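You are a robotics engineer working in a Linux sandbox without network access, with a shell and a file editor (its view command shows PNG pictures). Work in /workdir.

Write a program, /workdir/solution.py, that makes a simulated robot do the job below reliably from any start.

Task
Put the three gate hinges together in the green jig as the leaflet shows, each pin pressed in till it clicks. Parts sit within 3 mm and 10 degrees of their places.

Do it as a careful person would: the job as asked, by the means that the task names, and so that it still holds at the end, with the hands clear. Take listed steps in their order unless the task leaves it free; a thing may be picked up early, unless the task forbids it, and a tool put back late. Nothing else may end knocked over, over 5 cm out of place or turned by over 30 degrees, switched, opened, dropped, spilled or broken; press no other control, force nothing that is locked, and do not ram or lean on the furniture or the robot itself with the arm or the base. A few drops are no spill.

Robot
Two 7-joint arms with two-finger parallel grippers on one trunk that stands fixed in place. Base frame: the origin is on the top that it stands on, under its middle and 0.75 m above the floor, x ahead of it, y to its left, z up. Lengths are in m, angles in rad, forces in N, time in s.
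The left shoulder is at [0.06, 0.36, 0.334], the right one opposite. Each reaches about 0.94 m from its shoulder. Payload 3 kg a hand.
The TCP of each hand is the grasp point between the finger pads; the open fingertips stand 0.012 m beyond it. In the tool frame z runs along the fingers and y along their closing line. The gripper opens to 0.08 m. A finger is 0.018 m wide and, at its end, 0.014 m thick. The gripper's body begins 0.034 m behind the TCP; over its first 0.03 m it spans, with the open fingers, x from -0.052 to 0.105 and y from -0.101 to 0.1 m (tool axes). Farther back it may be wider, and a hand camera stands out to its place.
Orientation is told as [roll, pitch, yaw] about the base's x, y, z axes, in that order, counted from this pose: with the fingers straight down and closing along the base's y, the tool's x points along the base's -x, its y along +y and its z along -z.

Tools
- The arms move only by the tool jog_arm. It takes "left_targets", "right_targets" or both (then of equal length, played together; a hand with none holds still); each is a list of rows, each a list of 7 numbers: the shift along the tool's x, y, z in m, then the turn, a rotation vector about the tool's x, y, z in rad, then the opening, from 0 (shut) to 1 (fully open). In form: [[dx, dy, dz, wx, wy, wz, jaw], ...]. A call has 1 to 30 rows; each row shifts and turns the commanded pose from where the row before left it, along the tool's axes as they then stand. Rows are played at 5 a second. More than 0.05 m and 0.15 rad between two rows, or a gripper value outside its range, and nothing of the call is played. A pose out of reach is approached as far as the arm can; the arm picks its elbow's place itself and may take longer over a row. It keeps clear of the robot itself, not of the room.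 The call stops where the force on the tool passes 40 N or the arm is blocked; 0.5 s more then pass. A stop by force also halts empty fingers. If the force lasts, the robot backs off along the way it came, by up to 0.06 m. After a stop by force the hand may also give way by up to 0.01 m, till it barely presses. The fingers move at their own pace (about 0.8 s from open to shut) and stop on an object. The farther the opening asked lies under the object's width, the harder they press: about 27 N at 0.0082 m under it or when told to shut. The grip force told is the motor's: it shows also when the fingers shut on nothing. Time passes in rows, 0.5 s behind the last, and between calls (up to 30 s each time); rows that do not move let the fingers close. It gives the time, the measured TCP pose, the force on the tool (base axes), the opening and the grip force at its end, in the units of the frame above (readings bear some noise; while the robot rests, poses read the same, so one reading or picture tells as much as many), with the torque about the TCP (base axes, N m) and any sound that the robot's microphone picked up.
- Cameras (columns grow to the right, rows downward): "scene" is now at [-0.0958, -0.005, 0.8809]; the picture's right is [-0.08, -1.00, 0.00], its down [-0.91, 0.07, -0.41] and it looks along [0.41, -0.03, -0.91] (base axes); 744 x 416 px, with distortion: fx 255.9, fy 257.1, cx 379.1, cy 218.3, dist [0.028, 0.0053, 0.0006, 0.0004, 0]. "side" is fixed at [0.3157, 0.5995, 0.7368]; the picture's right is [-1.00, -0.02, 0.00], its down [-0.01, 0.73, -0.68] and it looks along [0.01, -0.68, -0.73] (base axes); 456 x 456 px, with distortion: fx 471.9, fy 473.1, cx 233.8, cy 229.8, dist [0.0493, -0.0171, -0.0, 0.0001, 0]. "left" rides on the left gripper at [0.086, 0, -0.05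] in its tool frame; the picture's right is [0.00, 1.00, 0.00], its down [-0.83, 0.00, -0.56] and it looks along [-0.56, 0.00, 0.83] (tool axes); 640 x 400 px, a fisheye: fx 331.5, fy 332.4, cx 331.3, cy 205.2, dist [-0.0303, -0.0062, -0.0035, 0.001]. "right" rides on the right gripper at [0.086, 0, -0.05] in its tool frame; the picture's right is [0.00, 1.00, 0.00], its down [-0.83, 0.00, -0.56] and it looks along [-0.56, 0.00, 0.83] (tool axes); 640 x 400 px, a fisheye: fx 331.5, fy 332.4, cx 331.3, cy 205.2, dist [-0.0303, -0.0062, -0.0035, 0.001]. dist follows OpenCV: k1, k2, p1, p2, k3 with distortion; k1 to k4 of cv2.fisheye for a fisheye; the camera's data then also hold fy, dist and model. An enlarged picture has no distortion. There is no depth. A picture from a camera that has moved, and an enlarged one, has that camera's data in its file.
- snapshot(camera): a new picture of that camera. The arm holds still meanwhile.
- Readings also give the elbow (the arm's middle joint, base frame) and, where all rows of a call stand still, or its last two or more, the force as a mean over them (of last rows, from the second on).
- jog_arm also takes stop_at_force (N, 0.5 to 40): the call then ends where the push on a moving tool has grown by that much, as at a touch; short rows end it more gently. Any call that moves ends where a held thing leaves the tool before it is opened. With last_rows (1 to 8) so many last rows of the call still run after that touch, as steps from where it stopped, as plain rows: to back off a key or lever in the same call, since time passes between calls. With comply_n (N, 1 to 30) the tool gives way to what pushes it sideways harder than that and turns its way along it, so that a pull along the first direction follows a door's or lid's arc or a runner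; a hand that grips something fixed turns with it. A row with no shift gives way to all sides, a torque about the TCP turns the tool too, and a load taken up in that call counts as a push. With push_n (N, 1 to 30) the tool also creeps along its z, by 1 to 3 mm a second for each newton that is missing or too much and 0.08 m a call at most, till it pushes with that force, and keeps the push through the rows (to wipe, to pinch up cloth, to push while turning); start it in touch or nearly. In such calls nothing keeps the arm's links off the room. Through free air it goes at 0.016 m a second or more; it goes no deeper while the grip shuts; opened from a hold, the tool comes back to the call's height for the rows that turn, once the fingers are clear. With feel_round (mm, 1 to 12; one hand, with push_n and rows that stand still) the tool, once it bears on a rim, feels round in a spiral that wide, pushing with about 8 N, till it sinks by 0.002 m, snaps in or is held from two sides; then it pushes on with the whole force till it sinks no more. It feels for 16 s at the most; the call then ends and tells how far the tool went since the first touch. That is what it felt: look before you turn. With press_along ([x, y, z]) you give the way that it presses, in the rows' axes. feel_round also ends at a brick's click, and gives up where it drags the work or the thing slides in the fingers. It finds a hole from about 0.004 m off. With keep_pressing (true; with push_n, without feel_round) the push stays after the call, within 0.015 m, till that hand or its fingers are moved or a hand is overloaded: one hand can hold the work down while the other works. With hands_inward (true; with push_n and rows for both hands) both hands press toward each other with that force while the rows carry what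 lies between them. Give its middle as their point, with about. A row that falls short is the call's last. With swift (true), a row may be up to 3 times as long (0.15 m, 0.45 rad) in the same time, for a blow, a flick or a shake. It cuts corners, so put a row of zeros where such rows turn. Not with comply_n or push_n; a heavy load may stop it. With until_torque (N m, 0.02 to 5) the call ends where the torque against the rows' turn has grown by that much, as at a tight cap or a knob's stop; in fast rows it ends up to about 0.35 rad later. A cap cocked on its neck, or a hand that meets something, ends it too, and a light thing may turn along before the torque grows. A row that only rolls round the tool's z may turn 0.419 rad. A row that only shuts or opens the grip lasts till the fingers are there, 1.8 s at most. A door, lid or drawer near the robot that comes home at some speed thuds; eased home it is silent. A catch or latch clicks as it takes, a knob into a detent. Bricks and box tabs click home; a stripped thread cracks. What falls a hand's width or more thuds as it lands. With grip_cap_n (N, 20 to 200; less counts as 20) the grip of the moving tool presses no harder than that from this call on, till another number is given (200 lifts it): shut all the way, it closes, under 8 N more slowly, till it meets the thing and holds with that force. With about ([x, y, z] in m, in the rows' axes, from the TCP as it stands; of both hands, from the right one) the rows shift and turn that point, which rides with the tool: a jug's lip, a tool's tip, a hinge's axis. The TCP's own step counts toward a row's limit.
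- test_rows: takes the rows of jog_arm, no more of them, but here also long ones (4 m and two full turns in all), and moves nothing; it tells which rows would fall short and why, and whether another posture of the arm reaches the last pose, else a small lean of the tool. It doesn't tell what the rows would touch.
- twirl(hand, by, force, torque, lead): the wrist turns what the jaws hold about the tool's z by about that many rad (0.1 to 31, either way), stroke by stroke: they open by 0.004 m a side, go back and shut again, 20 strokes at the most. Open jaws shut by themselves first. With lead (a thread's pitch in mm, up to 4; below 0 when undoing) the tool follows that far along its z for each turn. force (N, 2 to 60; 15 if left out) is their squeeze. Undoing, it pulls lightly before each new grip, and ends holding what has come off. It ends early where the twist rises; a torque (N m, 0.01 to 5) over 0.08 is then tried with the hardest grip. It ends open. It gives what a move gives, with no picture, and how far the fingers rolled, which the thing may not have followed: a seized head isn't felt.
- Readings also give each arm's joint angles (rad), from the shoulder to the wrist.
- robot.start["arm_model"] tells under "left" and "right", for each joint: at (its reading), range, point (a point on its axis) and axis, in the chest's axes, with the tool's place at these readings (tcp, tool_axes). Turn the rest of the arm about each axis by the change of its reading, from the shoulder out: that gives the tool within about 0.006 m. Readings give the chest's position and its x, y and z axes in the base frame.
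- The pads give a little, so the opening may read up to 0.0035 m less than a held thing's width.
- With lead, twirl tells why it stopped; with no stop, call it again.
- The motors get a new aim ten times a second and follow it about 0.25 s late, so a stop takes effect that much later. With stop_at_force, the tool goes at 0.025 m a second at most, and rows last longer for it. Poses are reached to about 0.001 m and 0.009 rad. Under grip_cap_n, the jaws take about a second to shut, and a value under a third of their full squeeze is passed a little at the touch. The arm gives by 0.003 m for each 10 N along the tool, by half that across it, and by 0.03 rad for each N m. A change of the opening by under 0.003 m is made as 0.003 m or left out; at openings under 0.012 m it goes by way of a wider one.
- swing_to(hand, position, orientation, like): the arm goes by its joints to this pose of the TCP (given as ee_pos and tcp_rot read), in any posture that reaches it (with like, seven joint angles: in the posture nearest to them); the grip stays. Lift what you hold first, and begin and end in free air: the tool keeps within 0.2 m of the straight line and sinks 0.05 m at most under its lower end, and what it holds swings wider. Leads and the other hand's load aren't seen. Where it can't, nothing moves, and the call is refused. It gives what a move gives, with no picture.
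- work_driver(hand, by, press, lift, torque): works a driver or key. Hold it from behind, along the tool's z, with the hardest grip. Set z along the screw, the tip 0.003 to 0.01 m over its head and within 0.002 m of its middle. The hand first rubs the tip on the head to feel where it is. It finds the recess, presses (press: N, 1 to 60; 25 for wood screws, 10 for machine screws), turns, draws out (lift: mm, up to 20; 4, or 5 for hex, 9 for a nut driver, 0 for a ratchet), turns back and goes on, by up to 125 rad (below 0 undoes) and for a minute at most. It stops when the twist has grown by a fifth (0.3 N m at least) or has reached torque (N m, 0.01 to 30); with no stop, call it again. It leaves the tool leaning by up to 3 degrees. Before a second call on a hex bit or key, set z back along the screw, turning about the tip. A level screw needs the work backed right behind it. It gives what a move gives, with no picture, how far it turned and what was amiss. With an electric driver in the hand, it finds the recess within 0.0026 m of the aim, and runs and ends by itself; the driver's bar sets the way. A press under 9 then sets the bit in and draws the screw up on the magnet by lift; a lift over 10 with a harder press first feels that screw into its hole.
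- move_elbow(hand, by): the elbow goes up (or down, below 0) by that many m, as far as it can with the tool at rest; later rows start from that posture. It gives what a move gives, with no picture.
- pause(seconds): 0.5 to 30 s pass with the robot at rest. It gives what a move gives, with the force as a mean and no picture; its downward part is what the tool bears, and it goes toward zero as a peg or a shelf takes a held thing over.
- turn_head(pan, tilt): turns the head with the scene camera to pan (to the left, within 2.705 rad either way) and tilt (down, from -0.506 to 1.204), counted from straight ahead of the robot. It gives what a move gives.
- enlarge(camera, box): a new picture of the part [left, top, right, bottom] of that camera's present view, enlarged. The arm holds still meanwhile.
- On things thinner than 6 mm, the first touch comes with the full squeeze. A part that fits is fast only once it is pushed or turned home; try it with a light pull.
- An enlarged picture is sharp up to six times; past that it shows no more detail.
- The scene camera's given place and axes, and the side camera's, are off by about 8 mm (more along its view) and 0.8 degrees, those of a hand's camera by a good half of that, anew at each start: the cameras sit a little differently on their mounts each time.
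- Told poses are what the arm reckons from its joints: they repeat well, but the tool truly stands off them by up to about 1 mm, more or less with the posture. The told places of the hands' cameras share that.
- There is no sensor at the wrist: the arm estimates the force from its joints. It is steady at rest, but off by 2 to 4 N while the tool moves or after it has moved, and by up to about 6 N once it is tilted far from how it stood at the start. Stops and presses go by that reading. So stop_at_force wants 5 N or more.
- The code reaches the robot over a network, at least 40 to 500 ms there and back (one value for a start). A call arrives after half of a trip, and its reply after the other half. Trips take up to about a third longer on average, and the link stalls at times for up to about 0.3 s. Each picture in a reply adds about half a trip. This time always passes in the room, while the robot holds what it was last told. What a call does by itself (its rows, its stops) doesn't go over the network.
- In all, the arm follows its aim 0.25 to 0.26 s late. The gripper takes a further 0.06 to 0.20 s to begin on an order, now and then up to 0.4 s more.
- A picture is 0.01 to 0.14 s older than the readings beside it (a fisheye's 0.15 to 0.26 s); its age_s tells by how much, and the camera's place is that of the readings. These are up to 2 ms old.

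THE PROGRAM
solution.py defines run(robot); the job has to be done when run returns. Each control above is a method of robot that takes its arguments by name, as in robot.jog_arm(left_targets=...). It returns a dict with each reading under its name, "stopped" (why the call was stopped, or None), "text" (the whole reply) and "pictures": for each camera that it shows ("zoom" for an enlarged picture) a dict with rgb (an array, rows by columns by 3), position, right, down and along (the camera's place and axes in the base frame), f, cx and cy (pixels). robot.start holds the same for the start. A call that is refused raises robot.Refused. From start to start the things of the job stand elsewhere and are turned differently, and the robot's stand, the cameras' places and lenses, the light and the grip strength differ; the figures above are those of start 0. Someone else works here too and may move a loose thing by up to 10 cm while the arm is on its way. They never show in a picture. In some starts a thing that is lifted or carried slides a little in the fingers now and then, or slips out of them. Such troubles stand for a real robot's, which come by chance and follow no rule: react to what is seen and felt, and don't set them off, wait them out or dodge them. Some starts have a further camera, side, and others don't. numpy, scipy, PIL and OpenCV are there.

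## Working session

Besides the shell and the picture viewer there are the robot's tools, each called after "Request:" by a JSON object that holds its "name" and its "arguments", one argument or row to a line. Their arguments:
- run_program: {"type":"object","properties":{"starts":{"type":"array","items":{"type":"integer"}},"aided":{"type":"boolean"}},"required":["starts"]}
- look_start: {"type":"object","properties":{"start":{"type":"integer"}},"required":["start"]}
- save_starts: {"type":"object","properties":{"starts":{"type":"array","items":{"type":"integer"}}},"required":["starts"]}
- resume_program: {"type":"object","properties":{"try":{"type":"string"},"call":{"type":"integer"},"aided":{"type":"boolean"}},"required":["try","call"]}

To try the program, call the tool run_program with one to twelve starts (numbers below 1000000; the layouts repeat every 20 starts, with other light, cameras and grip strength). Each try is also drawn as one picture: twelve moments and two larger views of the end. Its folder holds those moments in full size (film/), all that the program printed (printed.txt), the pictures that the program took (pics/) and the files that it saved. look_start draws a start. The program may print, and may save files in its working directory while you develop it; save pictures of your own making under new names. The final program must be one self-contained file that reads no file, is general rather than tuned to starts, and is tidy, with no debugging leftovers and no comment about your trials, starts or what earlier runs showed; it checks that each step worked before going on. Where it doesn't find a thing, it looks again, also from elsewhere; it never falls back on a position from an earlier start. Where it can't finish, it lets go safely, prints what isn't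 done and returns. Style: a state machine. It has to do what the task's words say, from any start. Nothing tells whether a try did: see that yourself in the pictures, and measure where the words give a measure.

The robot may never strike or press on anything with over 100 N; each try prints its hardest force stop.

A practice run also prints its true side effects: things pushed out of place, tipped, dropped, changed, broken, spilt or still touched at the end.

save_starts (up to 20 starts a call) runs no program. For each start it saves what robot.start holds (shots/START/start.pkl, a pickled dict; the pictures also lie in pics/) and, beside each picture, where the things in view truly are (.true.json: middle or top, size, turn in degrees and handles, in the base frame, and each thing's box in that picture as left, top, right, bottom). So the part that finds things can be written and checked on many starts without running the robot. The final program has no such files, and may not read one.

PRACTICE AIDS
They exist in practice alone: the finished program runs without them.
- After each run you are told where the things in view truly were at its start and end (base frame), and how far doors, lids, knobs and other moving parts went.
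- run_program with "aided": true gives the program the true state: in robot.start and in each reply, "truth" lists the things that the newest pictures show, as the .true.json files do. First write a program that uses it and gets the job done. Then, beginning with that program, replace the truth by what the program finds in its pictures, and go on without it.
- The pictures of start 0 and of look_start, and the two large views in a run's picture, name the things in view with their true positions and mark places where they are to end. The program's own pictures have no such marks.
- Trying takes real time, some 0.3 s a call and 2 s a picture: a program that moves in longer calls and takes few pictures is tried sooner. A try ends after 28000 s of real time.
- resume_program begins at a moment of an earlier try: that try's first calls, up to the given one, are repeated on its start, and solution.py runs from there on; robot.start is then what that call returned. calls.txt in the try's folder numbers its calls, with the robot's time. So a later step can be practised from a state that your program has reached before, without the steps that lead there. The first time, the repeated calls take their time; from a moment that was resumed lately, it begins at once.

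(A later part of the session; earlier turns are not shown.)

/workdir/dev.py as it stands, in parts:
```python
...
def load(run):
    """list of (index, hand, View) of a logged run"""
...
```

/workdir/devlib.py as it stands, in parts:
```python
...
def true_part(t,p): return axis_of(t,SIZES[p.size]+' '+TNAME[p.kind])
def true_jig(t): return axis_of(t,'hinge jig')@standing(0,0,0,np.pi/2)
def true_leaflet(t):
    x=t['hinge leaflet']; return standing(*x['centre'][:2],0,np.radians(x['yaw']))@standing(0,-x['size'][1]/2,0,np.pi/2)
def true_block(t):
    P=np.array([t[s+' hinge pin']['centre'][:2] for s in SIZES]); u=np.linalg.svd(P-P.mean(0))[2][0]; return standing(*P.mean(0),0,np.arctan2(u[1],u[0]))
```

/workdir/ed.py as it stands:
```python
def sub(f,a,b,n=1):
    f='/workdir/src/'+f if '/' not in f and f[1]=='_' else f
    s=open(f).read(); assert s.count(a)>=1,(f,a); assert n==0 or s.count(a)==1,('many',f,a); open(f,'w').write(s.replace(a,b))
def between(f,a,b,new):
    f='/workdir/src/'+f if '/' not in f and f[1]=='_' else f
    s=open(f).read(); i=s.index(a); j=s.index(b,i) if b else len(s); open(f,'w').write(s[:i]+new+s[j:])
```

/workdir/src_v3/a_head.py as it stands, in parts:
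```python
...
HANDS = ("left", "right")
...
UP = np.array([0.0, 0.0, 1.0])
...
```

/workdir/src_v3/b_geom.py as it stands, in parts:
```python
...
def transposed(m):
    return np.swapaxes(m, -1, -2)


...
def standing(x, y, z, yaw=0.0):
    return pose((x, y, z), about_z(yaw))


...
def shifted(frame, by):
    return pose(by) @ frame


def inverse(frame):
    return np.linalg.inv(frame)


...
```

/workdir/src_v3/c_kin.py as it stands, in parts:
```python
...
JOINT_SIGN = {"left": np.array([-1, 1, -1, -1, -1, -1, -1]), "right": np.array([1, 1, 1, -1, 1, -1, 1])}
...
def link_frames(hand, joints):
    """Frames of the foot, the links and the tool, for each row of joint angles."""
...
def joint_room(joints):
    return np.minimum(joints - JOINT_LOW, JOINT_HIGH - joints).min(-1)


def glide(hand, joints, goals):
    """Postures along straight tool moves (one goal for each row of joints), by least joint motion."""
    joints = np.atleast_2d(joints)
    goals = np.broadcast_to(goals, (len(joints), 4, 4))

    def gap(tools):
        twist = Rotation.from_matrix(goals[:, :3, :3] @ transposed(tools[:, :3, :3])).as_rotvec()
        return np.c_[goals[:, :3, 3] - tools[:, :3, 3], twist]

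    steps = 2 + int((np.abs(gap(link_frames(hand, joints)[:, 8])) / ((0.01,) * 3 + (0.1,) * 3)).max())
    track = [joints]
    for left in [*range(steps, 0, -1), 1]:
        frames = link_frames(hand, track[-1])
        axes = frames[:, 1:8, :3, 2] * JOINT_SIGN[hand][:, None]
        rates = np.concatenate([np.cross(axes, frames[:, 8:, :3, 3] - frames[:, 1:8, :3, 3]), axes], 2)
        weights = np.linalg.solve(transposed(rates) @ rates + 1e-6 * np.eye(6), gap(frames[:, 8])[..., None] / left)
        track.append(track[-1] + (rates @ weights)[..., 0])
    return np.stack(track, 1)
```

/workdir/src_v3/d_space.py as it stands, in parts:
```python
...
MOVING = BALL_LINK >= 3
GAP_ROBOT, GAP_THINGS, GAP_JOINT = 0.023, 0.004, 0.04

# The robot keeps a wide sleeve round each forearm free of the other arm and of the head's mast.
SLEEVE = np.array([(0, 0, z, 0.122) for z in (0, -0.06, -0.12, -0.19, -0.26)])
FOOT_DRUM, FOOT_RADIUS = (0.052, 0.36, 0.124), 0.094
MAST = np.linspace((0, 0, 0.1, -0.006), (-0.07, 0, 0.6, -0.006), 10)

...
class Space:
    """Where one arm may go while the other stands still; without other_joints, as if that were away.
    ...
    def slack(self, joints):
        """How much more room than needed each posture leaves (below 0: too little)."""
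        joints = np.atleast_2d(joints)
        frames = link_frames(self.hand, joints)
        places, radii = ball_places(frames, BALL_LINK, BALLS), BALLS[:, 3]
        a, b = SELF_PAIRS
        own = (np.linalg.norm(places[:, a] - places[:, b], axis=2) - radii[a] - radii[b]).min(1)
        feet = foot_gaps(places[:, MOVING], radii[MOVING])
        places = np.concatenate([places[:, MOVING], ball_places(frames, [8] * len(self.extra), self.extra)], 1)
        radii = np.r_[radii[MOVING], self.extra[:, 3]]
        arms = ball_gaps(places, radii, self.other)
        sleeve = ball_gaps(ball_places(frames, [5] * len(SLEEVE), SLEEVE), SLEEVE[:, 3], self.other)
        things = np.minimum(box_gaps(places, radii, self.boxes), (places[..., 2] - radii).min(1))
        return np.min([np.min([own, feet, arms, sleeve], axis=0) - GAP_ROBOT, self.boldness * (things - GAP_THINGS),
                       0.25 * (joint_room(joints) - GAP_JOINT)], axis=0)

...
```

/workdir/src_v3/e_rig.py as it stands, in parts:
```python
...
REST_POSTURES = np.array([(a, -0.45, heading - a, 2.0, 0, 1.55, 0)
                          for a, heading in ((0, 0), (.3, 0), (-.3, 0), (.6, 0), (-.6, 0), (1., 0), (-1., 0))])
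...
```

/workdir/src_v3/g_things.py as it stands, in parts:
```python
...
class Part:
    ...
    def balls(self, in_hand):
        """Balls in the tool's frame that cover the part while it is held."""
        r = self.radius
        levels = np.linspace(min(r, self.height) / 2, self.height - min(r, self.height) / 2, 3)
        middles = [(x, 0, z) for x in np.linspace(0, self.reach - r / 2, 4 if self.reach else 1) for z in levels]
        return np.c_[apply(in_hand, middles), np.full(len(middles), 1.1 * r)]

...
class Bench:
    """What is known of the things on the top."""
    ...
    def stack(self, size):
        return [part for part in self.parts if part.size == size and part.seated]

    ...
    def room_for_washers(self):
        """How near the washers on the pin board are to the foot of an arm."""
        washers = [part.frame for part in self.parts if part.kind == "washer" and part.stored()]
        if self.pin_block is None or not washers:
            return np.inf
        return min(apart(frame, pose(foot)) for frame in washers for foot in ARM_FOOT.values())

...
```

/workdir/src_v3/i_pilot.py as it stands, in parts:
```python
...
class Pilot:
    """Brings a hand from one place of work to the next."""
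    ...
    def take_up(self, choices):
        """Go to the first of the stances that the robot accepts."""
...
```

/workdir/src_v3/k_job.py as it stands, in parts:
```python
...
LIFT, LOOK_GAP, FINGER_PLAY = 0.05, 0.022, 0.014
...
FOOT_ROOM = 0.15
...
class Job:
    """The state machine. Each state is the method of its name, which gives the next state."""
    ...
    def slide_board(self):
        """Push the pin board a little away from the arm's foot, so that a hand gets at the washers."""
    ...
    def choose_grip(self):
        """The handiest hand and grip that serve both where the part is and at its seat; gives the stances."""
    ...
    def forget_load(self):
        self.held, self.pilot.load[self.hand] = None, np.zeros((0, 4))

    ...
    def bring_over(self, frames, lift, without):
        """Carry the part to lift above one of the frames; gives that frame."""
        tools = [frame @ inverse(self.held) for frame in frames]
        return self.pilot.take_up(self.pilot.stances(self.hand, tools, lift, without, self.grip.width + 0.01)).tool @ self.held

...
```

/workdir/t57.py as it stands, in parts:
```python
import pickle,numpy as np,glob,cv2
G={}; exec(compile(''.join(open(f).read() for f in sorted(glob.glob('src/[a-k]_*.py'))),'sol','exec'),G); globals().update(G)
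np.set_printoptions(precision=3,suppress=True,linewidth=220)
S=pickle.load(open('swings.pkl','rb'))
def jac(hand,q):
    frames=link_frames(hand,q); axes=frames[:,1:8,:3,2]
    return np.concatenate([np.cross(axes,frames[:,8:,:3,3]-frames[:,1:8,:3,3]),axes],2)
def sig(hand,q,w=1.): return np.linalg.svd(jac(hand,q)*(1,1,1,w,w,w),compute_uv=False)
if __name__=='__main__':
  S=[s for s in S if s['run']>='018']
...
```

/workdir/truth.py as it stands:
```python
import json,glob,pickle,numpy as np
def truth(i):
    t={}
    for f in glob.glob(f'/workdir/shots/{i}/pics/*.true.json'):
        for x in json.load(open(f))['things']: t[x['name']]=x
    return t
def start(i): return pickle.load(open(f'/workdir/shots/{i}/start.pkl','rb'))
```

```bash
cd /workdir && cat > t61.py <<'E'
from t57 import *
S=[s for s in S if s['run']>='016']
famA=lambda q:(q[3]>2.7)&(np.abs(q[4])>.8)&(q[5]>.3)
ref=[(s['hand'],s['like'],s) for s in S if s['ref'] and famA(s['like']) and s['run']>='018']
ok=[(s['hand'],s['q1'],s) for s in S if not s['ref'] and not s['stopped']]
# drop refused goals that were later reached
ref=[r for r in ref if not any(h==r[0] and np.abs(q-r[1])[:6].max()<.06 for h,q,_ in ok)]
print(len(ref),len(ok),{h for h,_,_ in ref})
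def frames(L): return np.array([link_frames(h,q)[0] for h,q,_ in L])
fr,fo=frames(ref),frames(ok)
rng=np.random.default_rng(0)
res=[]
for la in (4,5,6,7,8):
  for lb in (0,1,2):
    best=None; x=np.zeros(6)
    def score(x):
        d=lambda f: np.linalg.norm((f[:,la,:3,:3]@x[:3]+f[:,la,:3,3])-(f[:,lb,:3,:3]@x[3:]+f[:,lb,:3,3]),axis=1)
        dr,do=d(fr),d(fo); t=np.sort(do)[3]
        return (1/(1+np.exp(np.clip((dr-t)/.002,-30,30)))).mean(),t
    c=np.array([0,0,-.1*(la==5)-.08*(la==8),0,0,.2*(lb==0)-.08*(lb==1)])
    X=c+rng.uniform(-.16,.16,(1500,6)); sc=np.array([score(x)[0] for x in X]); x=X[sc.argmax()]
    for it in range(1200):
        y=np.clip(x+rng.normal(size=6)*.015,c-.16,c+.16)
        if score(y)[0]>=score(x)[0]: x=y
    print(la,lb,np.round(score(x),3),x)
print([ (h,np.round(q,2).tolist()) for h,q,s in ok if h=='right' and famA(q)][:12])
E
python3 t61.py
```

```text
145 3966 {'left'}
4 0 [0.851 0.259] [-0.082  0.16  -0.076  0.032  0.026  0.31 ]
4 1 [0.545 0.391] [-0.16   0.143 -0.124 -0.07  -0.067 -0.05 ]
4 2 [0.398 0.143] [-0.14   0.108 -0.148  0.111 -0.153 -0.16 ]
5 0 [0.834 0.125] [ 0.141 -0.123 -0.025  0.042  0.008  0.144]
5 1 [0.875 0.163] [ 0.127 -0.16  -0.012 -0.033  0.015 -0.228]
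5 2 [0.494 0.059] [ 0.033 -0.078 -0.019 -0.024  0.023  0.146]
6 0 [0.665 0.077] [-0.058 -0.107  0.142  0.084 -0.026  0.15 ]
6 1 [0.538 0.047] [-0.063 -0.13   0.121 -0.001  0.125 -0.144]
6 2 [0.535 0.055] [-0.107 -0.009  0.123 -0.055  0.003  0.1  ]
7 0 [0.308 0.084] [-0.135 -0.097  0.079  0.079 -0.022  0.217]
7 1 [0.511 0.15 ] [-0.018 -0.094  0.098 -0.043  0.16  -0.116]
7 2 [0.534 0.139] [-0.028 -0.031  0.014  0.001  0.128  0.155]
8 0 [0.322 0.048] [ 0.16   0.101  0.038  0.14  -0.02   0.059]
8 1 [0.412 0.161] [ 0.01  -0.017 -0.074 -0.107 -0.16  -0.189]
8 2 [0.534 0.118] [ 0.069  0.002 -0.215  0.016  0.112  0.16 ]
[('right', [-0.2, -0.88, 1.34, 2.95, 1.2, 0.94, 1.39]), ('right', [-0.35, -0.3, 1.48, 2.94, 0.92, 0.38, -1.45]), ('right', [0.18, -0.48, 1.14, 2.92, 0.83, 0.61, 1.89]), ('right', [2.15, 0.6, -1.55, 2.87, 1.21, 0.64, -3.19]), ('right', [-0.08, -1.01, 1.38, 2.96, 1.27, 1.05, -2.73]), ('right', [-0.2, -0.74, 1.29, 2.93, 1.09, 0.82, 1.77]), ('right', [0.25, -0.19, -0.3, 2.73, -1.76, 0.54, -0.34]), ('right', [-0.11, -0.77, 1.31, 2.93, 1.12, 0.85, -0.23]), ('right', [-0.61, -0.27, 0.72, 2.75, 1.76, 0.62, 0.12]), ('right', [0.3, -0.54, 1.17, 2.93, 0.9, 0.65, -1.88]), ('right', [0.18, -0.49, 1.13, 2.93, 0.84, 0.61, 1.87]), ('right', [0.14, -0.69, 1.04, 2.9, 0.96, 0.88, -0.2])]
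```

```bash
cd /workdir && ls -t *.py | head -70 | tr '\n' ' '; echo; cat dev.py; grep -l "choose_grip" *.py
```

```text
t61.py t60.py t59.py t58.py t57.py t56.py t55.py t54.py t53.py t52.py t51.py t50.py solution.py cases.py harness2.py mem.py ends.py misses.py replay.py v1.py t47.py t46.py drops.py t45.py drop1.py ed.py offplan.py probe2.py t44.py probe1.py t43.py t42.py t41.py t40.py t33.py t32.py t31.py t29.py t30.py t28.py t27.py t26.py t25.py t24.py t23.py t22.py t21.py t20.py t19.py t18.py dev.py t17.py job2.py t16.py t15.py scan.py harness.py devlib.py reach2.py t14.py exp5.py t13.py t12.py t11.py exp4.py t10.py t9.py t8.py t7.py t6.py 
import glob,pickle,time
for f in sorted(glob.glob('/workdir/src/[a-i]_*.py')): exec(compile(open(f).read(),f,'exec'))
exec(open('/workdir/devlib.py').read())
from truth import truth,start
np.set_printoptions(precision=3,suppress=True,linewidth=200)
def load(run):
    """list of (index, hand, View) of a logged run"""
    L=pickle.load(open(f'/workdir/runs/{run}/log.pkl','rb'))
    class R: start=L[0][2]
    rig=Rig(R); told={h:inverse(rig.tool(h))@camera_pose(R.start['pictures'][h]) for h in HANDS}; out=[]
    for i,(n,k,r) in enumerate(L[1:],1):
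        if 'left_ee_pos' in r: rig.reading=r
        if k.get('camera') in HANDS:
            h=k['camera']; p=dict(list(r['pictures'].values())[0]); p['rgb']=p['rgb'] if p['rgb'].ndim==3 else cv2.imdecode(p['rgb'],1); v=View(p,told[h],told[h],rig.opening(h)); v.hand=h; v.i=i; out.append(v)
    return out,told,L
def draw(view,items,screens=(),up=1):
    im=np.clip(view.image,0,255).astype(np.uint8).copy()
    if up!=1: im=cv2.resize(im,None,fx=up,fy=up,interpolation=cv2.INTER_CUBIC)
    for shape,frame in items:
        t=Trace(view,shape,frame,screens); loc=inverse(view.camera)@frame
        gap,clear=t.offsets(loc,.2*MM); ok=clear*np.exp(-.5*(gap/max(.6,.15*MM*t.scale))**2)
        for p,o in zip(t.pixels(loc),ok): cv2.circle(im,tuple(int(v*16) for v in (p+.5)*up-.5),20,(0,255,255) if o>.4 else (255,0,0),-1,cv2.LINE_AA,4)
    return im
def sheet(ims,cols,size=480,out='/workdir/pics/z.png'):
    rows=(len(ims)+cols-1)//cols; W=np.zeros((rows*size,cols*size,3),np.uint8)
    for j,im in enumerate(ims):
        k=size/max(im.shape[:2]); im=cv2.resize(im,None,fx=k,fy=k,interpolation=cv2.INTER_AREA)[:size,:size]
        W[j//cols*size:j//cols*size+im.shape[0],j%cols*size:j%cols*size+im.shape[1]]=im
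    cv2.imwrite(out,W[...,::-1])
def parts_of(hand,q,other):
    fr=link_frames(hand,q); P=ball_places(fr,BALL_LINK,BALLS); r=BALLS[:,3]; a,b=SELF_PAIRS
    d=np.linalg.norm(P[:,a]-P[:,b],axis=2)-r[a]-r[b]; k=np.unravel_index(d.argmin(),d.shape)
    out='self %.0f (%d-%d @%d)'%(d.min()*1e3,BALL_LINK[a[k[1]]],BALL_LINK[b[k[1]]],k[0])
    O=ball_places(link_frames(OTHER[hand],other),BALL_LINK,BALLS)[0]; d=np.linalg.norm(P[:,:,None]-O,axis=3)-r[:,None]-r; k=np.unravel_index(d.argmin(),d.shape)
    out+=' arms %.0f (%d-%d @%d)'%(d.min()*1e3,BALL_LINK[k[1]],BALL_LINK[k[2]],k[0])
    for j,bx in enumerate(FIXTURES):
        g=np.array([box_gaps(P[:,BALL_LINK==l],r[BALL_LINK==l],[bx]) for l in range(1,9)]); k=np.unravel_index(g.argmin(),g.shape); k=(k[0]+1,k[1]); out+=' fix%d %.0f (%d @%d)'%(j,g.min()*1e3,k[0],k[1])
    out+=' joint %.2f'%joint_room(np.atleast_2d(q)).min()+' low %.0f'%(1e3*(P[:,MOVING,2]-r[MOVING]).min())
    return out
import re
def loadcal(run):
    V,told,L=load(run); txt=open(f'/workdir/runs/{run}/printed.txt').read(); M={}
    for h in HANDS:
        m=re.search(r'# mount %s \[([^\]]*)\]'%h,txt); d=np.array([float(x) for x in m.group(1).replace('|',' ').split()])
        M[h]=told[h]@nudged(np.eye(4),np.r_[d[:3]*MM,np.radians(d[3:])])
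    for v in V: v.told=v.mount; v.mount=M[v.hand]
    t={}
    for n,k,r in L[:60]:
        for x in r.get('truth',[]): t.setdefault(x['name'],x)
    return V,t,L
harness2.py
offplan.py
solution.py
```

```bash
cd /workdir && cat offplan.py truth.py devlib.py drops.py t46.py t47.py
```

```text
# offline: grips chosen for all layouts
from dev import *
import sys
for f in sorted(glob.glob('/workdir/src/[j-k]_*.py')): exec(compile(open(f).read(),f,'exec'))
for n in map(int,sys.argv[1:]):
    t=truth(n); job=Job.__new__(Job); B=job.bench=Bench()
    class P:
        def stances(s,hand,tools,lift=0.,without=(),opening=.08): return stances(hand,{h:REST_POSTURES[0] for h in HANDS},tools,lift,B.boxes(without),opening)
    job.pilot=P(); B.jig=true_jig(t); B.leaflet=true_leaflet(t); B.pin_block=true_block(t); B.surveyed=True; out=[]; t0=time.time()
    for p in B.parts: p.frame=p.home=true_part(t,p)
    for p in B.parts:
        job.part=p
        if p.name=='small washer':
            W=[q for q in B.parts if q.kind=='washer']; d=min(np.linalg.norm(q.frame[:2,3]-ARM_FOOT['right'][:2]) for q in W)
            if d<.153:
                u=unit(B.pin_block[:3,3]*(1,1,0)-np.mean([q.frame[:3,3] for q in W],0)*(1,1,0))*min(.035,.17-d); out.append('slide%.0f'%(np.linalg.norm(u)*1e3))
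                for q in W: q.frame=q.home=shifted(q.frame,u)
                B.pin_block=shifted(B.pin_block,u)
        try:
            c=job.choose_grip()
            if c[0].slack<.008 or job.grip.cost>.5: out.append('%s%d:%s%d s%.0f'%(p.kind[0],p.size,job.hand[0],job.grip_name[1],c[0].slack*1e3))
        except Trouble: out.append('%s%d:NONE'%(p.kind[0],p.size))
        p.seated=True; p.frame=B.jig@p.seat
    print(n,'%.0fs'%(time.time()-t0),*out,flush=True)
import json,glob,pickle,numpy as np
def truth(i):
    t={}
    for f in glob.glob(f'/workdir/shots/{i}/pics/*.true.json'):
        for x in json.load(open(f))['things']: t[x['name']]=x
    return t
def start(i): return pickle.load(open(f'/workdir/shots/{i}/start.pkl','rb'))
SIZES_=('small','medium','large')
def truth_boxes(t,skip=()):
    out=[]
    for n,x in t.items():
        if n in skip: continue
        f=standing(*x['centre'],np.radians(x['yaw'])); h=np.array(x['size'])/2
        if n=='hinge leaflet':
            g=f@pose((0,-h[1],-h[2]),turn((-np.radians(30),0,0)))
            out.append(block(g,(-.21,0,0),(.21,.05,.308)))
        elif n=='hinge pin board':
            out.append(block(f,-h,(h[0],h[1],-h[2]+.011))); out.append(block(f,(-.09,.018,-h[2]),(.09,.062,h[2])))
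        else: out.append(block(f,-h,h))
    return out
def axis_of(t,n):
    x=t[n]; f=standing(*x['centre'][:2],x['foot_top_z'][0],np.radians(x['yaw']))
    if 'leaf' in n:
        s=-1 if 'lower' in n else 1
        f=f@standing(0,s*(x['size'][1]-x['size'][0])/2,0,-s*np.pi/2)
    return f
def down(p,yaw,lean=(0,0,0)): return pose(p,turn(lean)@about_z(yaw)@POINTING_DOWN)
TNAME={'pin':'hinge pin','washer':'nylon washer','lower leaf':'lower leaf','upper leaf':'upper leaf'}
def true_part(t,p): return axis_of(t,SIZES[p.size]+' '+TNAME[p.kind])
def true_jig(t): return axis_of(t,'hinge jig')@standing(0,0,0,np.pi/2)
def true_leaflet(t):
    x=t['hinge leaflet']; return standing(*x['centre'][:2],0,np.radians(x['yaw']))@standing(0,-x['size'][1]/2,0,np.pi/2)
def true_block(t):
    P=np.array([t[s+' hinge pin']['centre'][:2] for s in SIZES]); u=np.linalg.svd(P-P.mean(0))[2][0]; return standing(*P.mean(0),0,np.arctan2(u[1],u[0]))
from dev import *
exec(open('/workdir/src/j_scout.py').read())
def cases(starts=(1,2,4,12),prefix='022'):
    for s in starts:
        run=f'{prefix}_start{s}'; V,t,L=loadcal(run); txt=open(f'runs/{run}/printed.txt').read()
        drops=re.findall(r'# DROP (\w+ [a-z ]+) (still|moving) \[([^\]]*)\] call (\d+)',txt); ends=re.findall(r'# END (\d+)',txt)
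        for (name,mode,place,c0),c1 in zip(drops,ends):
            size,kind=name.split(' ',1); now={}
            for n,k,r in L[int(c0)+1:int(c1)+2]:
                for y in r.get('truth',[]): now[y['name']]=y
            yield s,Part(kind,SIZES.index(size)),np.array(place.split(),float),[v for v in V if int(c0)<v.i<=int(c1)],now,t
def centre(part,frame): return apply(frame,((part.reach-part.radius)/2 if part.reach else 0,0,part.height/2))
def tname(p): return SIZES[p.size]+' '+TNAME[p.kind]
from drops import *
import sys
def lying(self,level,yaw,side=1):
    dip=np.arcsin((self.radius-2*MM)/self.reach) if self.reach else 0.
    return pose((0,0,level+self.radius),about_z(yaw)@turn((0,dip,0))@turn((side*np.pi/2,0,0)))@pose((0,0,-self.height/2))
ims=[]
for s,p0,place,views,now,t in cases(tuple(map(int,sys.argv[1:]))):
    todo=[]
    for p in Bench().parts:
        x=now.get(tname(p))
        if x and 45<x['tilt']<135 and p.kind!='washer' and np.linalg.norm(np.array(x['centre'][:2])-place[:2])<.13: todo.append((p,x))
    if not todo: continue
    coarse=[Plan(v,1.5*MM) for v in views]
    for p,x in todo:
        key=(s,p.name,tuple(x['centre']))
        if key in globals().setdefault('done',set()): continue
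        done.add(key); t0=time.time(); p.shape=with_blade(barrel_shape(p.size,p.kind=="upper leaf",.2,True),p.size) if p.reach else pin_shape(p.size,side_on=True)
        rests=[lying(p,l,y,sd) for l in (0,BOARD_TOP) for sd in ((1,-1) if p.kind=='upper leaf' else (1,)) for y in np.radians(np.arange(0,360 if p.reach else 180,6))]
        found=sweep(coarse,p.shape,rests,around(place,.14),8); t1=time.time(); res=[]
        for m,f in found:
            near=[pl.view for pl in coarse if pl.shows(p.corners(f)).mean()>.3]
            g,q=locate(near,p.shape,f,(2*MM,2*MM,3*MM,.08,.08,.08),grain=MM) if near else (f,0)
            res.append((q,m,np.linalg.norm(centre(p,g)-x['centre'])*1e3,g,near))
        print(s,p.name,'tilt',x['tilt'],'%.0f+%.0fs'%(t1-t0,time.time()-t1),' '.join('%.2f/%.2f:%.0f'%r[:3] for r in res),flush=True)
        q,m,e,g,near=max(res,key=lambda r:r[0]); v=max(near,key=lambda v:len(Trace(v,p.shape,g,()).points)); ims.append(draw(v,[(p.shape,g)]))
pickle.dump(ims,open('ims%s.pkl'%sys.argv[1],'wb'))
from drops import *
ims=[]
for s,p0,place,views,now,t in cases():
    x=now.get(tname(p0))
    if not x or not 10<x['tilt']<170 or p0.reach: continue
    c=np.array(x['centre']); got=[]
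    for v in views:
        px=v.pixels(apply(inverse(v.camera),c))
        if v.holds(px,25): got.append((min(*px,*(v.size-px)),v,px))
    for _,v,px in sorted(got,key=lambda g:-g[0])[:2]:
        ims.append(cv2.getRectSubPix(np.clip(v.image,0,255).astype(np.uint8),(300,300),tuple(map(float,px))))
print(views[0].size,views[0].focal)
sheet(ims,6,260)
```

```bash
cd /workdir && python3 - <<'E'
from ed import *
sub('c_kin.py','''def glide(hand, joints, goals):''','''def tool_rates(hand, frames):
    """How fast each joint shifts and turns the tool."""
    axes = frames[:, 1:8, :3, 2] * JOINT_SIGN[hand][:, None]
    return np.concatenate([np.cross(axes, frames[:, 8:, :3, 3] - frames[:, 1:8, :3, 3]), axes], 2)


def agility(hand, frames):
    """How far the arm is from a singular posture."""
    rates = tool_rates(hand, frames)
    return np.sqrt(np.abs(np.linalg.eigvalsh(transposed(rates) @ rates)[:, 0]))


def glide(hand, joints, goals):''')
sub('c_kin.py','''        axes = frames[:, 1:8, :3, 2] * JOINT_SIGN[hand][:, None]
        rates = np.concatenate([np.cross(axes, frames[:, 8:, :3, 3] - frames[:, 1:8, :3, 3]), axes], 2)
        weights''','''        rates = tool_rates(hand, frames)
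        weights''')
sub('d_space.py','''GAP_ROBOT, GAP_THINGS, GAP_JOINT = 0.023, 0.004, 0.04
''','''GAP_ROBOT, GAP_THINGS, GAP_JOINT = 0.023, 0.004, 0.04

# Near a singular posture, or folded with its elbow far out, the robot takes ways of its own, blind to the room.
LEAST_AGILITY = 0.03
FOLDED_OUTWARD = np.array([2.8, 1.05, 0.42])
''')
sub('d_space.py','''                       0.25 * (joint_room(joints) - GAP_JOINT)], axis=0)''','''                       0.25 * (joint_room(joints) - GAP_JOINT), agility(self.hand, frames) - LEAST_AGILITY,
                       0.25 * (FOLDED_OUTWARD - joints[:, 3:6] * (1, -1, 1)).max(1)], axis=0)''')
E
cat > offsim.py <<'E'
# offline: kinematic run through the whole job, for the planner alone
import glob,sys,time,os
SRC=os.environ.get('SRC','src')
for f in sorted(glob.glob(f'/workdir/{SRC}/[a-k]_*.py')): exec(compile(open(f).read(),f,'exec'))
exec(open('/workdir/devlib.py').read())
from truth import truth,start
def jac(hand,q):
    frames=link_frames(hand,q); axes=frames[:,1:8,:3,2]
    return np.concatenate([np.cross(axes,frames[:,8:,:3,3]-frames[:,1:8,:3,3]),axes],2)
sig=lambda h,q: np.linalg.svd(jac(h,q),compute_uv=False)[:,-1]
class KRig(Rig):
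    def __init__(s,st): s.q={h:np.array(st[h+'_joint angles']) for h in HANDS}; s.aim={h:.08 for h in HANDS}; s.sw=[]
    def joints(s,h): return s.q[h].copy()
    def tool(s,h): return link_frames(h,s.q[h])[0,8]
    def opening(s,h): return s.aim[h]
    def call(s,*a,**k): pass
    def reaches(s,*a): return True
    def set_opening(s,h,o): s.aim[h]=o
    def swing(s,h,q):
        w=np.linspace(s.q[h],q,25); s.sw.append((np.abs(q-s.q[h]).max(),sig(h,w).min(),((w[:,3]>2.8)&(w[:,4]<-1.05)&(w[:,5]>.42)).any())); s.q[h]=np.array(q); return 0.
    def jog(s,h,*goals,**k):
        for g in goals: s.q[h]=glide(h,s.q[h],g)[0,-1]
for n in map(int,sys.argv[1:]):
    t=truth(n); job=Job.__new__(Job); B=job.bench=Bench(); rig=job.rig=KRig(start(n)); job.pilot=Pilot(rig,B); job.held=None
    B.jig=true_jig(t); B.leaflet=true_leaflet(t); B.pin_block=true_block(t); B.surveyed=True; out=[]; t0=time.process_time()
    u=B.pin_block[:3,1]
    if u[0]<0: B.pin_block=B.pin_block@standing(0,0,0,np.pi)
    for h in HANDS: rig.q[h]=REST_POSTURES[0].copy()
    for p in B.parts: p.frame=p.home=true_part(t,p)
    for p in B.parts:
        job.part=p; tag='%s%d'%(p.kind[0],p.size)
        if p.name=='small washer' and B.room_for_washers()<FOOT_ROOM:
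            job.lower=lambda *a: (rig.jog(job.hand,job.goal),True)[1]
            try: job.slide_board(); out.append('slide:'+job.hand[0])
            except Trouble as e: out.append('SLIDE '+str(e))
        for k in range(4):
          try:
            c=job.choose_grip(); h=job.hand; rig.aim[h]=job.grip.width+FINGER_PLAY
            st=job.pilot.take_up(c); rig.jog(h,st.tool); job.held=inverse(st.tool)@p.frame; home=p.frame; p.frame=None
            rig.aim[h]=job.grip.width; rig.jog(h,shifted(st.tool,LIFT*UP)); job.pilot.load[h]=p.balls(job.held)
            seat=B.jig@p.seat
            f=job.bring_over([seat@standing(0,0,0,y) for y in ([0] if p.reach else np.arange(18)*np.pi/9)],p.depth+LOOK_GAP,B.stack(p.size))
            job.forget_load()
            if c[0].slack<.006 or job.grip.cost>.9: out.append('%s:%s%d s%.0f'%(tag,job.hand[0],job.grip_name[1],c[0].slack*1e3))
            break
          except Trouble as e:
            out.append('%s:!%s'%(tag,str(e)[:28])); p.bad_grips.add(job.grip_name); p.frame=p.home; job.forget_load()
        p.seated=True; p.frame=B.jig@p.seat
    S=np.array(rig.sw,float)
    print(n,'%.0fs swings %d len %.0f sing %d famA %d'%(time.process_time()-t0,len(S),S[:,0].sum(),(S[:,1]<.03).sum(),S[:,2].sum()),*out,flush=True)
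E
export OMP_NUM_THREADS=1 OPENBLAS_NUM_THREADS=1; (SRC=src_v3 python3 offsim.py $(seq 0 19) > o_old.txt 2>&1 &) ; timeout 570 python3 offsim.py $(seq 0 19) > o_new.txt 2>&1; cat o_old.txt; echo; cat o_new.txt
```

```text
0 21s swings 51 len 44 sing 0 famA 0
1 13s swings 47 len 42 sing 0 famA 0
2 15s swings 47 len 38 sing 0 famA 0
3 32s swings 60 len 50 sing 0 famA 3 slide:l
4 21s swings 49 len 51 sing 0 famA 0
5 20s swings 49 len 53 sing 0 famA 0
6 61s swings 58 len 63 sing 9 famA 2 l1:r32 s8 slide:r w0:!the right arm has no free wa
7 23s swings 53 len 43 sing 0 famA 0
8 43s swings 62 len 41 sing 2 famA 0
9 16s swings 47 len 32 sing 0 famA 0 slide:l
10 26s swings 54 len 37 sing 6 famA 0
11 24s swings 54 len 43 sing 0 famA 0
12 13s swings 45 len 55 sing 0 famA 0
13 26s swings 46 len 39 sing 5 famA 0
14 14s swings 51 len 42 sing 0 famA 0 slide:l
15 19s swings 50 len 54 sing 3 famA 4 l1:r30 s14 slide:l
16 15s swings 43 len 36 sing 0 famA 0
17 19s swings 51 len 33 sing 0 famA 0
18 19s swings 46 len 40 sing 0 famA 2
19 28s swings 64 len 48 sing 6 famA 0 l1:r30 s14 slide:r

0 48s swings 51 len 44 sing 0 famA 0 p1:!the right arm has no free wa
1 17s swings 47 len 42 sing 0 famA 0
2 15s swings 47 len 38 sing 0 famA 0
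3 33s swings 59 len 48 sing 0 famA 0 slide:l
4 25s swings 52 len 52 sing 0 famA 0
5 22s swings 49 len 52 sing 0 famA 0
6 145s swings 65 len 59 sing 0 famA 0 l1:r32 s8 slide:l w0:!the right arm has no free wa w0:!the right arm has no free wa w0:!the right arm has no free wa w0:!the right arm has no free wa
7 24s swings 53 len 43 sing 0 famA 0
8 42s swings 62 len 42 sing 0 famA 0 w2:l6 s15
9 19s swings 47 len 32 sing 0 famA 0 slide:l
10 31s swings 57 len 38 sing 0 famA 0
11 18s swings 54 len 42 sing 0 famA 0
12 18s swings 45 len 55 sing 0 famA 0
13 43s swings 58 len 43 sing 0 famA 0
14 17s swings 48 len 41 sing 0 famA 0 slide:l
```

```bash
cd /workdir && cat o_new.txt | tail -5; cat > t62.py <<'E'
from t57 import *
for q2,q3,q4 in ((.3,1.,2.85),(.3,-.9,2.55),(-.45,0,2.0),(.3,0,2.5)):
    print(q2,q3,q4); q5=np.arange(-2.8,2.81,.2)
    for q6 in (1.2,.9,.6,.45,.3,.15,0,-.15,-.3,-.5):
        Q=np.array([(0,q2,q3,q4,a,q6,0) for a in q5]); print('%5.2f'%q6,' '.join('%3d'%v for v in sig('right',Q)[:,-1]*1000))
E
python3 t62.py
```

```text
10 31s swings 57 len 38 sing 0 famA 0
11 18s swings 54 len 42 sing 0 famA 0
12 18s swings 45 len 55 sing 0 famA 0
13 43s swings 58 len 43 sing 0 famA 0
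14 17s swings 48 len 41 sing 0 famA 0 slide:l
0.3 1.0 2.85
 1.20  93  94  95  95  93  91  88  85  82  79  78  77  77  79  81  84  87  91  93  94  94  93  92  90  88  87  86  86  87
 0.90  93  96  97  96  93  90  85  80  76  72  70  69  70  72  75  79  83  88  92  94  95  94  91  88  86  84  83  83  84
 0.60  88  94  97  97  93  86  78  71  65  61  60  60  61  63  67  72  77  83  90  94  95  92  87  81  76  73  71  71  73
 0.45  83  90  96  97  91  82  72  63  58  54  53  54  56  59  63  68  73  80  88  94  95  89  80  72  67  63  62  62  65
 0.30  75  84  93  98  89  74  62  53  48  46  47  49  51  55  59  64  70  76  85  93  94  81  69  60  55  52  52  53  56
 0.15  67  75  85  97  80  61  47  40  37  38  41  44  48  52  56  60  66  72  80  90  85  64  51  43  40  41  43  46  50
 0.00  62  67  75  81  62  41  28  24  27  32  37  42  46  50  55  59  63  69  75  80  61  40  28  25  28  33  39  43  48
-0.15  62  65  70  70  49  23   4  12  23  31  38  43  48  52  56  59  63  68  72  68  43  18   3  16  26  35  41  46  51
-0.30  66  69  73  75  60  36  23  24  31  37  43  48  52  56  59  63  66  70  74  70  45  26  22  29  37  44  49  54  57
-0.50  74  76  80  86  93  73  58  52  51  53  56  58  61  64  67  70  74  78  84  91  70  57  52  53  56  59  63  66  68
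0.3 -0.9 2.55
 1.20 137 136 135 135 136 137 138 140 141 140 139 137 134 130 127 125 123 123 123 125 127 130 133 136 139 141 143 143 143
 0.90 133 132 131 132 134 136 139 141 141 140 136 132 127 122 118 114 112 112 113 115 119 124 130 135 140 143 145 145 143
 0.60 116 114 114 116 121 127 134 141 142 137 130 123 116 110 104 100  97  96  96  99 104 110 119 129 139 145 145 140 134
 0.45 101  99  99 101 106 113 123 136 141 133 124 116 108 101  96  91  88  86  85  87  91  98 108 120 135 146 141 131 122
 0.30  85  82  81  82  85  91 101 114 127 123 114 106  99  92  87  82  78  75  73  73  76  81  90 103 118 131 125 116 107
 0.15  71  67  63  61  62  65  72  83  95 101  99  94  89  83  78  73  68  64  60  58  58  60  67  78  91 101 101  96  90
 0.00  62  57  51  45  40  37  41  50  63  75  82  82  80  76  72  67  61  56  50  44  39  37  39  48  61  73  80  80  77
-0.15  63  57  50  40  30  17   9  20  38  57  70  75  76  74  70  66  60  54  46  37  26  15   9  23  42  59  70  75  75
-0.30  73  67  60  52  42  31  23  25  39  57  71  77  79  77  75  71  66  60  52  44  34  25  22  32  50  67  77  81  82
-0.50  90  87  82  77  71  65  62  64  71  82  90  93  93  91  88  85  81  77  72  67  63  62  64  73  85  94  98  98  97
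-0.45 0 2.0
 1.20 200 202 205 207 209 209 209 207 204 201 198 195 193 192 191 192 193 195 198 201 204 207 209 209 209 207 205 202 200
 0.90 199 200 202 204 205 206 205 204 202 200 197 195 193 192 192 192 193 195 197 200 202 204 205 206 205 204 202 200 199
 0.60 191 188 186 184 183 183 184 185 187 189 191 192 192 193 193 193 192 192 191 189 187 185 184 183 183 184 186 188 191
 0.45 170 165 161 158 156 155 157 160 165 171 178 184 189 192 194 192 189 184 178 171 165 160 157 155 156 158 161 165 170
 0.30 143 138 133 128 124 123 124 128 135 143 153 162 172 180 185 180 172 162 153 143 135 128 124 123 124 128 133 138 143
 0.15 120 113 105  98  91  88  88  93 101 112 123 135 145 152 155 152 145 135 123 112 101  93  88  88  91  98 105 113 120
 0.00 103  95  84  72  61  54  52  58  69  82  96 109 120 127 130 127 120 109  96  82  69  58  52  54  61  72  84  95 103
-0.15  98  88  74  59  42  26  16  25  42  59  76  90 102 110 112 110 102  90  76  59  42  25  16  26  42  59  74  88  98
-0.30 106  95  81  65  47  31  18  22  37  54  70  84  95 103 106 103  95  84  70  54  37  22  18  31  47  65  81  95 106
-0.50 131 120 106  93  80  69  62  61  66  75  86  97 106 113 115 113 106  97  86  75  66  61  62  69  80  93 106 120 131
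0.3 0 2.5
 1.20 229 227 226 224 223 222 221 221 222 223 224 224 224 225 225 225 224 224 224 223 222 221 221 222 223 224 226 227 229
 0.90 229 226 222 218 214 212 211 212 215 219 224 225 225 225 225 225 225 225 224 219 215 212 211 212 214 218 222 226 229
 0.60 199 190 182 175 169 166 165 166 171 178 191 208 227 227 227 227 227 208 191 178 171 166 165 166 169 175 182 190 199
 0.45 173 164 154 147 141 138 136 137 142 149 162 180 205 228 228 228 205 180 162 149 142 137 136 138 141 147 154 164 173
 0.30 145 134 124 117 111 107 106 107 111 117 129 146 169 199 221 199 169 146 129 117 111 107 106 107 111 117 124 134 145
 0.15 114 103  93  85  79  76  74  75  79  85  95 109 129 150 162 150 129 109  95  85  79  75  74  76  79  85  93 103 114
 0.00  90  76  64  55  48  44  42  43  47  54  65  78  95 111 119 111  95  78  65  54  47  43  42  44  48  55  64  76  90
-0.15  87  69  53  38  25  15  10  14  23  35  48  63  80  94 100  94  80  63  48  35  23  14  10  15  25  38  53  69  87
-0.30 116  92  71  53  39  28  22  23  31  42  56  71  87 100 106 100  87  71  56  42  31  23  22  28  39  53  71  92 116
-0.50 173 143 117  96  80  70  64  63  67  75  86 100 115 127 132 127 115 100  86  75  67  63  64  70  80  96 117 143 173
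```

```bash
cd /workdir && pkill -f offsim; cat >> offsim.py <<'E'
E
python3 - <<'E'
s=open('/workdir/offsim.py').read()
s=s.replace("for n in map(int,sys.argv[1:]):","""import pickle
_route=Space.route; HARD=[]
def route(self,a,b,**k):
    t=time.process_time(); w=_route(self,a,b,**k); t=time.process_time()-t
    if os.environ.get('HARD') and (w is None or len(w)>1):
        HARD.append((n,self.__dict__,a,b,w,t)); pickle.dump(HARD,open(os.environ['HARD'],'wb'))
    return w
Space.route=route
for n in map(int,sys.argv[1:]):""")
open('/workdir/offsim.py','w').write(s)
E
export OMP_NUM_THREADS=1 OPENBLAS_NUM_THREADS=1; (HARD=hard1.pkl python3 offsim.py 0 6 8 10 13 > o1.txt 2>&1 &) ; HARD=hard2.pkl timeout 570 python3 offsim.py 15 16 17 18 19 3 4 7 > o2.txt 2>&1; sleep 20; cat o1.txt o2.txt
```

```text
0 48s swings 51 len 44 sing 0 famA 0 p1:!the right arm has no free wa
6 135s swings 65 len 59 sing 0 famA 0 l1:r32 s8 slide:l w0:!the right arm has no free wa w0:!the right arm has no free wa w0:!the right arm has no free wa w0:!the right arm has no free wa
8 40s swings 62 len 42 sing 0 famA 0 w2:l6 s15
15 32s swings 59 len 51 sing 0 famA 0 l1:r30 s14 slide:l
16 13s swings 43 len 36 sing 0 famA 0
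17 20s swings 51 len 33 sing 0 famA 0
18 24s swings 46 len 40 sing 0 famA 0
19 39s swings 66 len 49 sing 0 famA 0 l1:r30 s14 slide:r
3 32s swings 59 len 48 sing 0 famA 0 slide:l
4 24s swings 52 len 52 sing 0 famA 0
7 23s swings 53 len 43 sing 0 famA 0
```

```bash
cd /workdir && sleep 45; cat o1.txt | tail -2; cat > t63.py <<'E'
from t57 import *
H=pickle.load(open('hard1.pkl','rb'))+pickle.load(open('hard2.pkl','rb'))
print(len(H),sum(h[4] is None for h in H),np.percentile([h[5] for h in H],[50,90,99]))
for n,d,a,b,w,t in H:
    if w is None:
        sp=Space.__new__(Space); sp.__dict__.update(d)
        print(n,d['hand'],np.round(a,2),np.round(b,2),sp.slack(np.array([a,b])),link_frames(d['hand'],np.array([a,b]))[:,8,:3,3].ravel(),'%.0fs'%t)
E
python3 t63.py
```

```text
8 40s swings 62 len 42 sing 0 famA 0 w2:l6 s15
10 31s swings 57 len 38 sing 0 famA 0
285 22 [0.201 2.157 4.707]
0 right [ 0.   -0.45  0.    2.    0.    1.55  0.  ] [-1.44  0.23  1.29  2.72  2.57 -0.42 -0.48] [0.05  0.011] [ 0.476 -0.36   0.542  0.29  -0.436  0.107] 5s
0 right [ 0.   -0.45  0.    2.    0.    1.55  0.  ] [-1.44  0.23  1.3   2.72  2.56 -0.42 -0.99] [0.05  0.011] [ 0.476 -0.36   0.542  0.29  -0.436  0.107] 5s
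0 right [ 0.   -0.45  0.    2.    0.    1.55  0.  ] [-1.43  0.23  1.28  2.72  2.58 -0.42  0.03] [0.05  0.012] [ 0.476 -0.36   0.542  0.29  -0.436  0.107] 5s
0 right [ 0.   -0.45  0.    2.    0.    1.55  0.  ] [-1.42  0.22  1.27  2.71  2.59 -0.42  0.54] [0.05  0.012] [ 0.476 -0.36   0.542  0.29  -0.436  0.107] 5s
0 right [ 0.   -0.45  0.    2.    0.    1.55  0.  ] [-1.45  0.24  1.31  2.72  2.56 -0.42 -1.51] [0.05 0.01] [ 0.476 -0.36   0.542  0.29  -0.436  0.107] 4s
6 right [ 0.   -0.45  0.    2.    0.    1.55  0.  ] [ 0.57  0.23 -0.81  2.81 -2.76 -0.36 -0.55] [0.05  0.013] [ 0.476 -0.36   0.542  0.222 -0.38   0.078] 3s
6 right [ 0.   -0.45  0.    2.    0.    1.55  0.  ] [ 0.83  0.3  -1.13  2.85 -2.51 -0.4  -0.87] [0.05  0.013] [ 0.476 -0.36   0.542  0.222 -0.38   0.078] 3s
6 right [ 0.   -0.45  0.    2.    0.    1.55  0.  ] [-0.89  0.18  0.62  2.81  2.74 -0.35  0.18] [0.05  0.008] [ 0.476 -0.36   0.542  0.216 -0.439  0.08 ] 3s
6 right [ 0.   -0.45  0.    2.    0.    1.55  0.  ] [-1.19  0.22  0.9   2.81  2.65 -0.37  0.52] [0.05  0.007] [ 0.476 -0.36   0.542  0.216 -0.439  0.08 ] 4s
6 right [ 0.   -0.45  0.    2.    0.    1.55  0.  ] [-0.66  0.27  0.51  2.75  2.63 -0.47  0.15] [0.05  0.016] [ 0.476 -0.36   0.542  0.217 -0.439  0.08 ] 3s
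6 right [ 0.   -0.45  0.    2.    0.    1.55  0.  ] [-0.37  0.25  0.17  2.73  2.8  -0.45 -0.05] [0.05  0.006] [ 0.476 -0.36   0.542  0.217 -0.439  0.08 ] 3s
6 right [ 0.   -0.45  0.    2.    0.    1.55  0.  ] [-0.87  0.31  0.85  2.83  2.34 -0.51  0.31] [0.05  0.004] [ 0.476 -0.36   0.542  0.217 -0.438  0.08 ] 5s
6 right [ 0.   -0.45  0.    2.    0.    1.55  0.  ] [-0.59  0.28  0.44  2.73  2.66 -0.47  0.12] [0.05  0.016] [ 0.476 -0.36   0.542  0.221 -0.438  0.079] 3s
6 right [ 0.   -0.45  0.    2.    0.    1.55  0.  ] [-0.91  0.33  0.69  2.72  2.61 -0.51  0.36] [0.05  0.005] [ 0.476 -0.36   0.542  0.221 -0.439  0.079] 4s
6 right [ 0.   -0.45  0.    2.    0.    1.55  0.  ] [-0.95  0.35  0.94  2.83  2.27 -0.53  0.39] [0.05 0.  ] [ 0.476 -0.36   0.542  0.22  -0.436  0.079] 5s
6 right [ 0.   -0.45  0.    2.    0.    1.55  0.  ] [-0.31  0.26  0.11  2.71  2.83 -0.45 -0.09] [ 0.05  -0.002] [ 0.476 -0.36   0.542  0.221 -0.438  0.079] 4s
6 right [ 0.   -0.45  0.    2.    0.    1.55  0.  ] [ 0.92  0.58 -1.35  2.83 -2.35 -0.5   1.48] [0.05  0.003] [ 0.476 -0.36   0.542  0.217 -0.438  0.08 ] 4s
6 right [ 0.   -0.45  0.    2.    0.    1.55  0.  ] [-0.6   0.25  0.55  2.8   2.51 -0.46 -3.02] [0.05  0.004] [ 0.476 -0.36   0.542  0.217 -0.438  0.08 ] 4s
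6 right [ 0.   -0.45  0.    2.    0.    1.55  0.  ] [-0.94  0.33  0.93  2.84  2.29 -0.52 -2.78] [0.05  0.003] [ 0.476 -0.36   0.542  0.217 -0.438  0.08 ] 5s
6 right [ 0.   -0.45  0.    2.    0.    1.55  0.  ] [-0.31  0.23  0.22  2.77  2.66 -0.43 -3.21] [0.05  0.004] [ 0.476 -0.36   0.542  0.217 -0.438  0.08 ] 4s
6 right [ 0.   -0.45  0.    2.    0.    1.55  0.  ] [-0.03  0.24 -0.09  2.75  2.81 -0.41 -3.4 ] [0.05  0.003] [ 0.476 -0.36   0.542  0.217 -0.438  0.08 ] 5s
19 right [ 1.05  0.39  0.32  2.21 -0.23  0.57 -1.38] [ 1.9   0.34 -1.24  2.69 -2.36 -0.46  0.21] [0.016 0.013] [ 0.163  0.182  0.109  0.23  -0.16   0.098] 3s
```

```bash
cd /workdir && cat > t64.py <<'E'
from t57 import *
import sys,time
H=pickle.load(open('hard1.pkl','rb'))+pickle.load(open('hard2.pkl','rb'))
def length(way): return (np.linalg.norm(np.diff(way, axis=0) * (1, 1, 1, 1, .6, .6, .3), axis=1) + 0.1).sum()
def route(self,start,goal,mode,tries=900):
        ends = np.array([start, goal])
        end_slack = self.slack(ends)
        end_tools = link_frames(self.hand, ends)[:, 8, :3, 3]
        def clear(way):
            away = np.linalg.norm(link_frames(self.hand, way)[:, None, 8, :3, 3] - end_tools, axis=2)
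            wanted = np.minimum((end_slack - 0.002 + 0.1 * away).min(1), 0.012)
            return self.slack(way) >= wanted
        def straight(a, b):
            way = np.linspace(a, b, 3 + int(np.abs(b - a) @ (12, 12, 12, 12, 6, 6, 4)))
            return clear(way[1::4]).all() and clear(way).all()
        if straight(start, goal):
            return [goal]
        random, trees, ways = np.random.default_rng(0), ([[start]], [[goal]]), []
        u=random.uniform(size=(tries,1)); noise=random.normal(size=(tries,7))*random.uniform(0.05,0.25+np.arange(tries)/tries)[:,None]
        if mode>=1:
            u=np.clip(u+random.normal(size=(tries,7))*random.uniform(0,.6,(tries,1)),0,1)
        vias=start+(goal-start)*u+noise
        if mode>=2: vias=start+(goal-start)*u+noise*.6
        for via in vias[clear(vias)]:
            links = []
            for tree in trees:
                nearest = tree[:1] + sorted(tree[1:], key=lambda way: length([way[-1], via]))[:3]
                link = next((way + [via] for way in nearest if straight(way[-1], via)), None)
                if link:
                    tree.append(link)
                    links.append(link)
            if len(links) == 2:
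                ways.append(links[0] + links[1][-2::-1])
            if len(ways) >= 8:
                break
        if not ways:
            return None
        way, i = min(ways, key=length), 1
        while i < len(way) - 1:
            if straight(way[i - 1], way[i + 1]):
                del way[i]
            else:
                i += 1
        return way[1:]
for mode in map(int,sys.argv[1:]):
    R=[]
    for n,d,a,b,w,t in H:
        sp=Space.__new__(Space); sp.__dict__.update(d); t=time.process_time(); w2=route(sp,a,b,mode,900 if mode<3 else 2500); t=time.process_time()-t
        R.append((w2 is None,t,np.nan if w is None or w2 is None else length([a]+w2)-length([a]+w)))
    R=np.array(R,float); print(mode,'fail',R[:,0].sum(),'t',R[:,1].mean(),R[:,1].max(),'dlen',np.nanmean(R[:,2]),[H[i][0] for i in np.flatnonzero(R[:,0])],flush=True)
E
export OMP_NUM_THREADS=1 OPENBLAS_NUM_THREADS=1; (python3 t64.py 1 > o1.txt &); python3 t64.py 2 3; cat o1.txt
```

```text
2 fail 10.0 t 0.5592917740479443 3.97547117900001 dlen -0.04478192267938928 [6, 6, 6, 6, 6, 6, 6, 6, 6, 8]
3 fail 1.0 t 0.9240200369041097 7.895273787999997 dlen -0.05362247698621254 [6]
1 fail 6.0 t 0.4716426298732875 3.2098402490000026 dlen -0.00915833102041981 [6, 6, 6, 6, 6, 6]
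```

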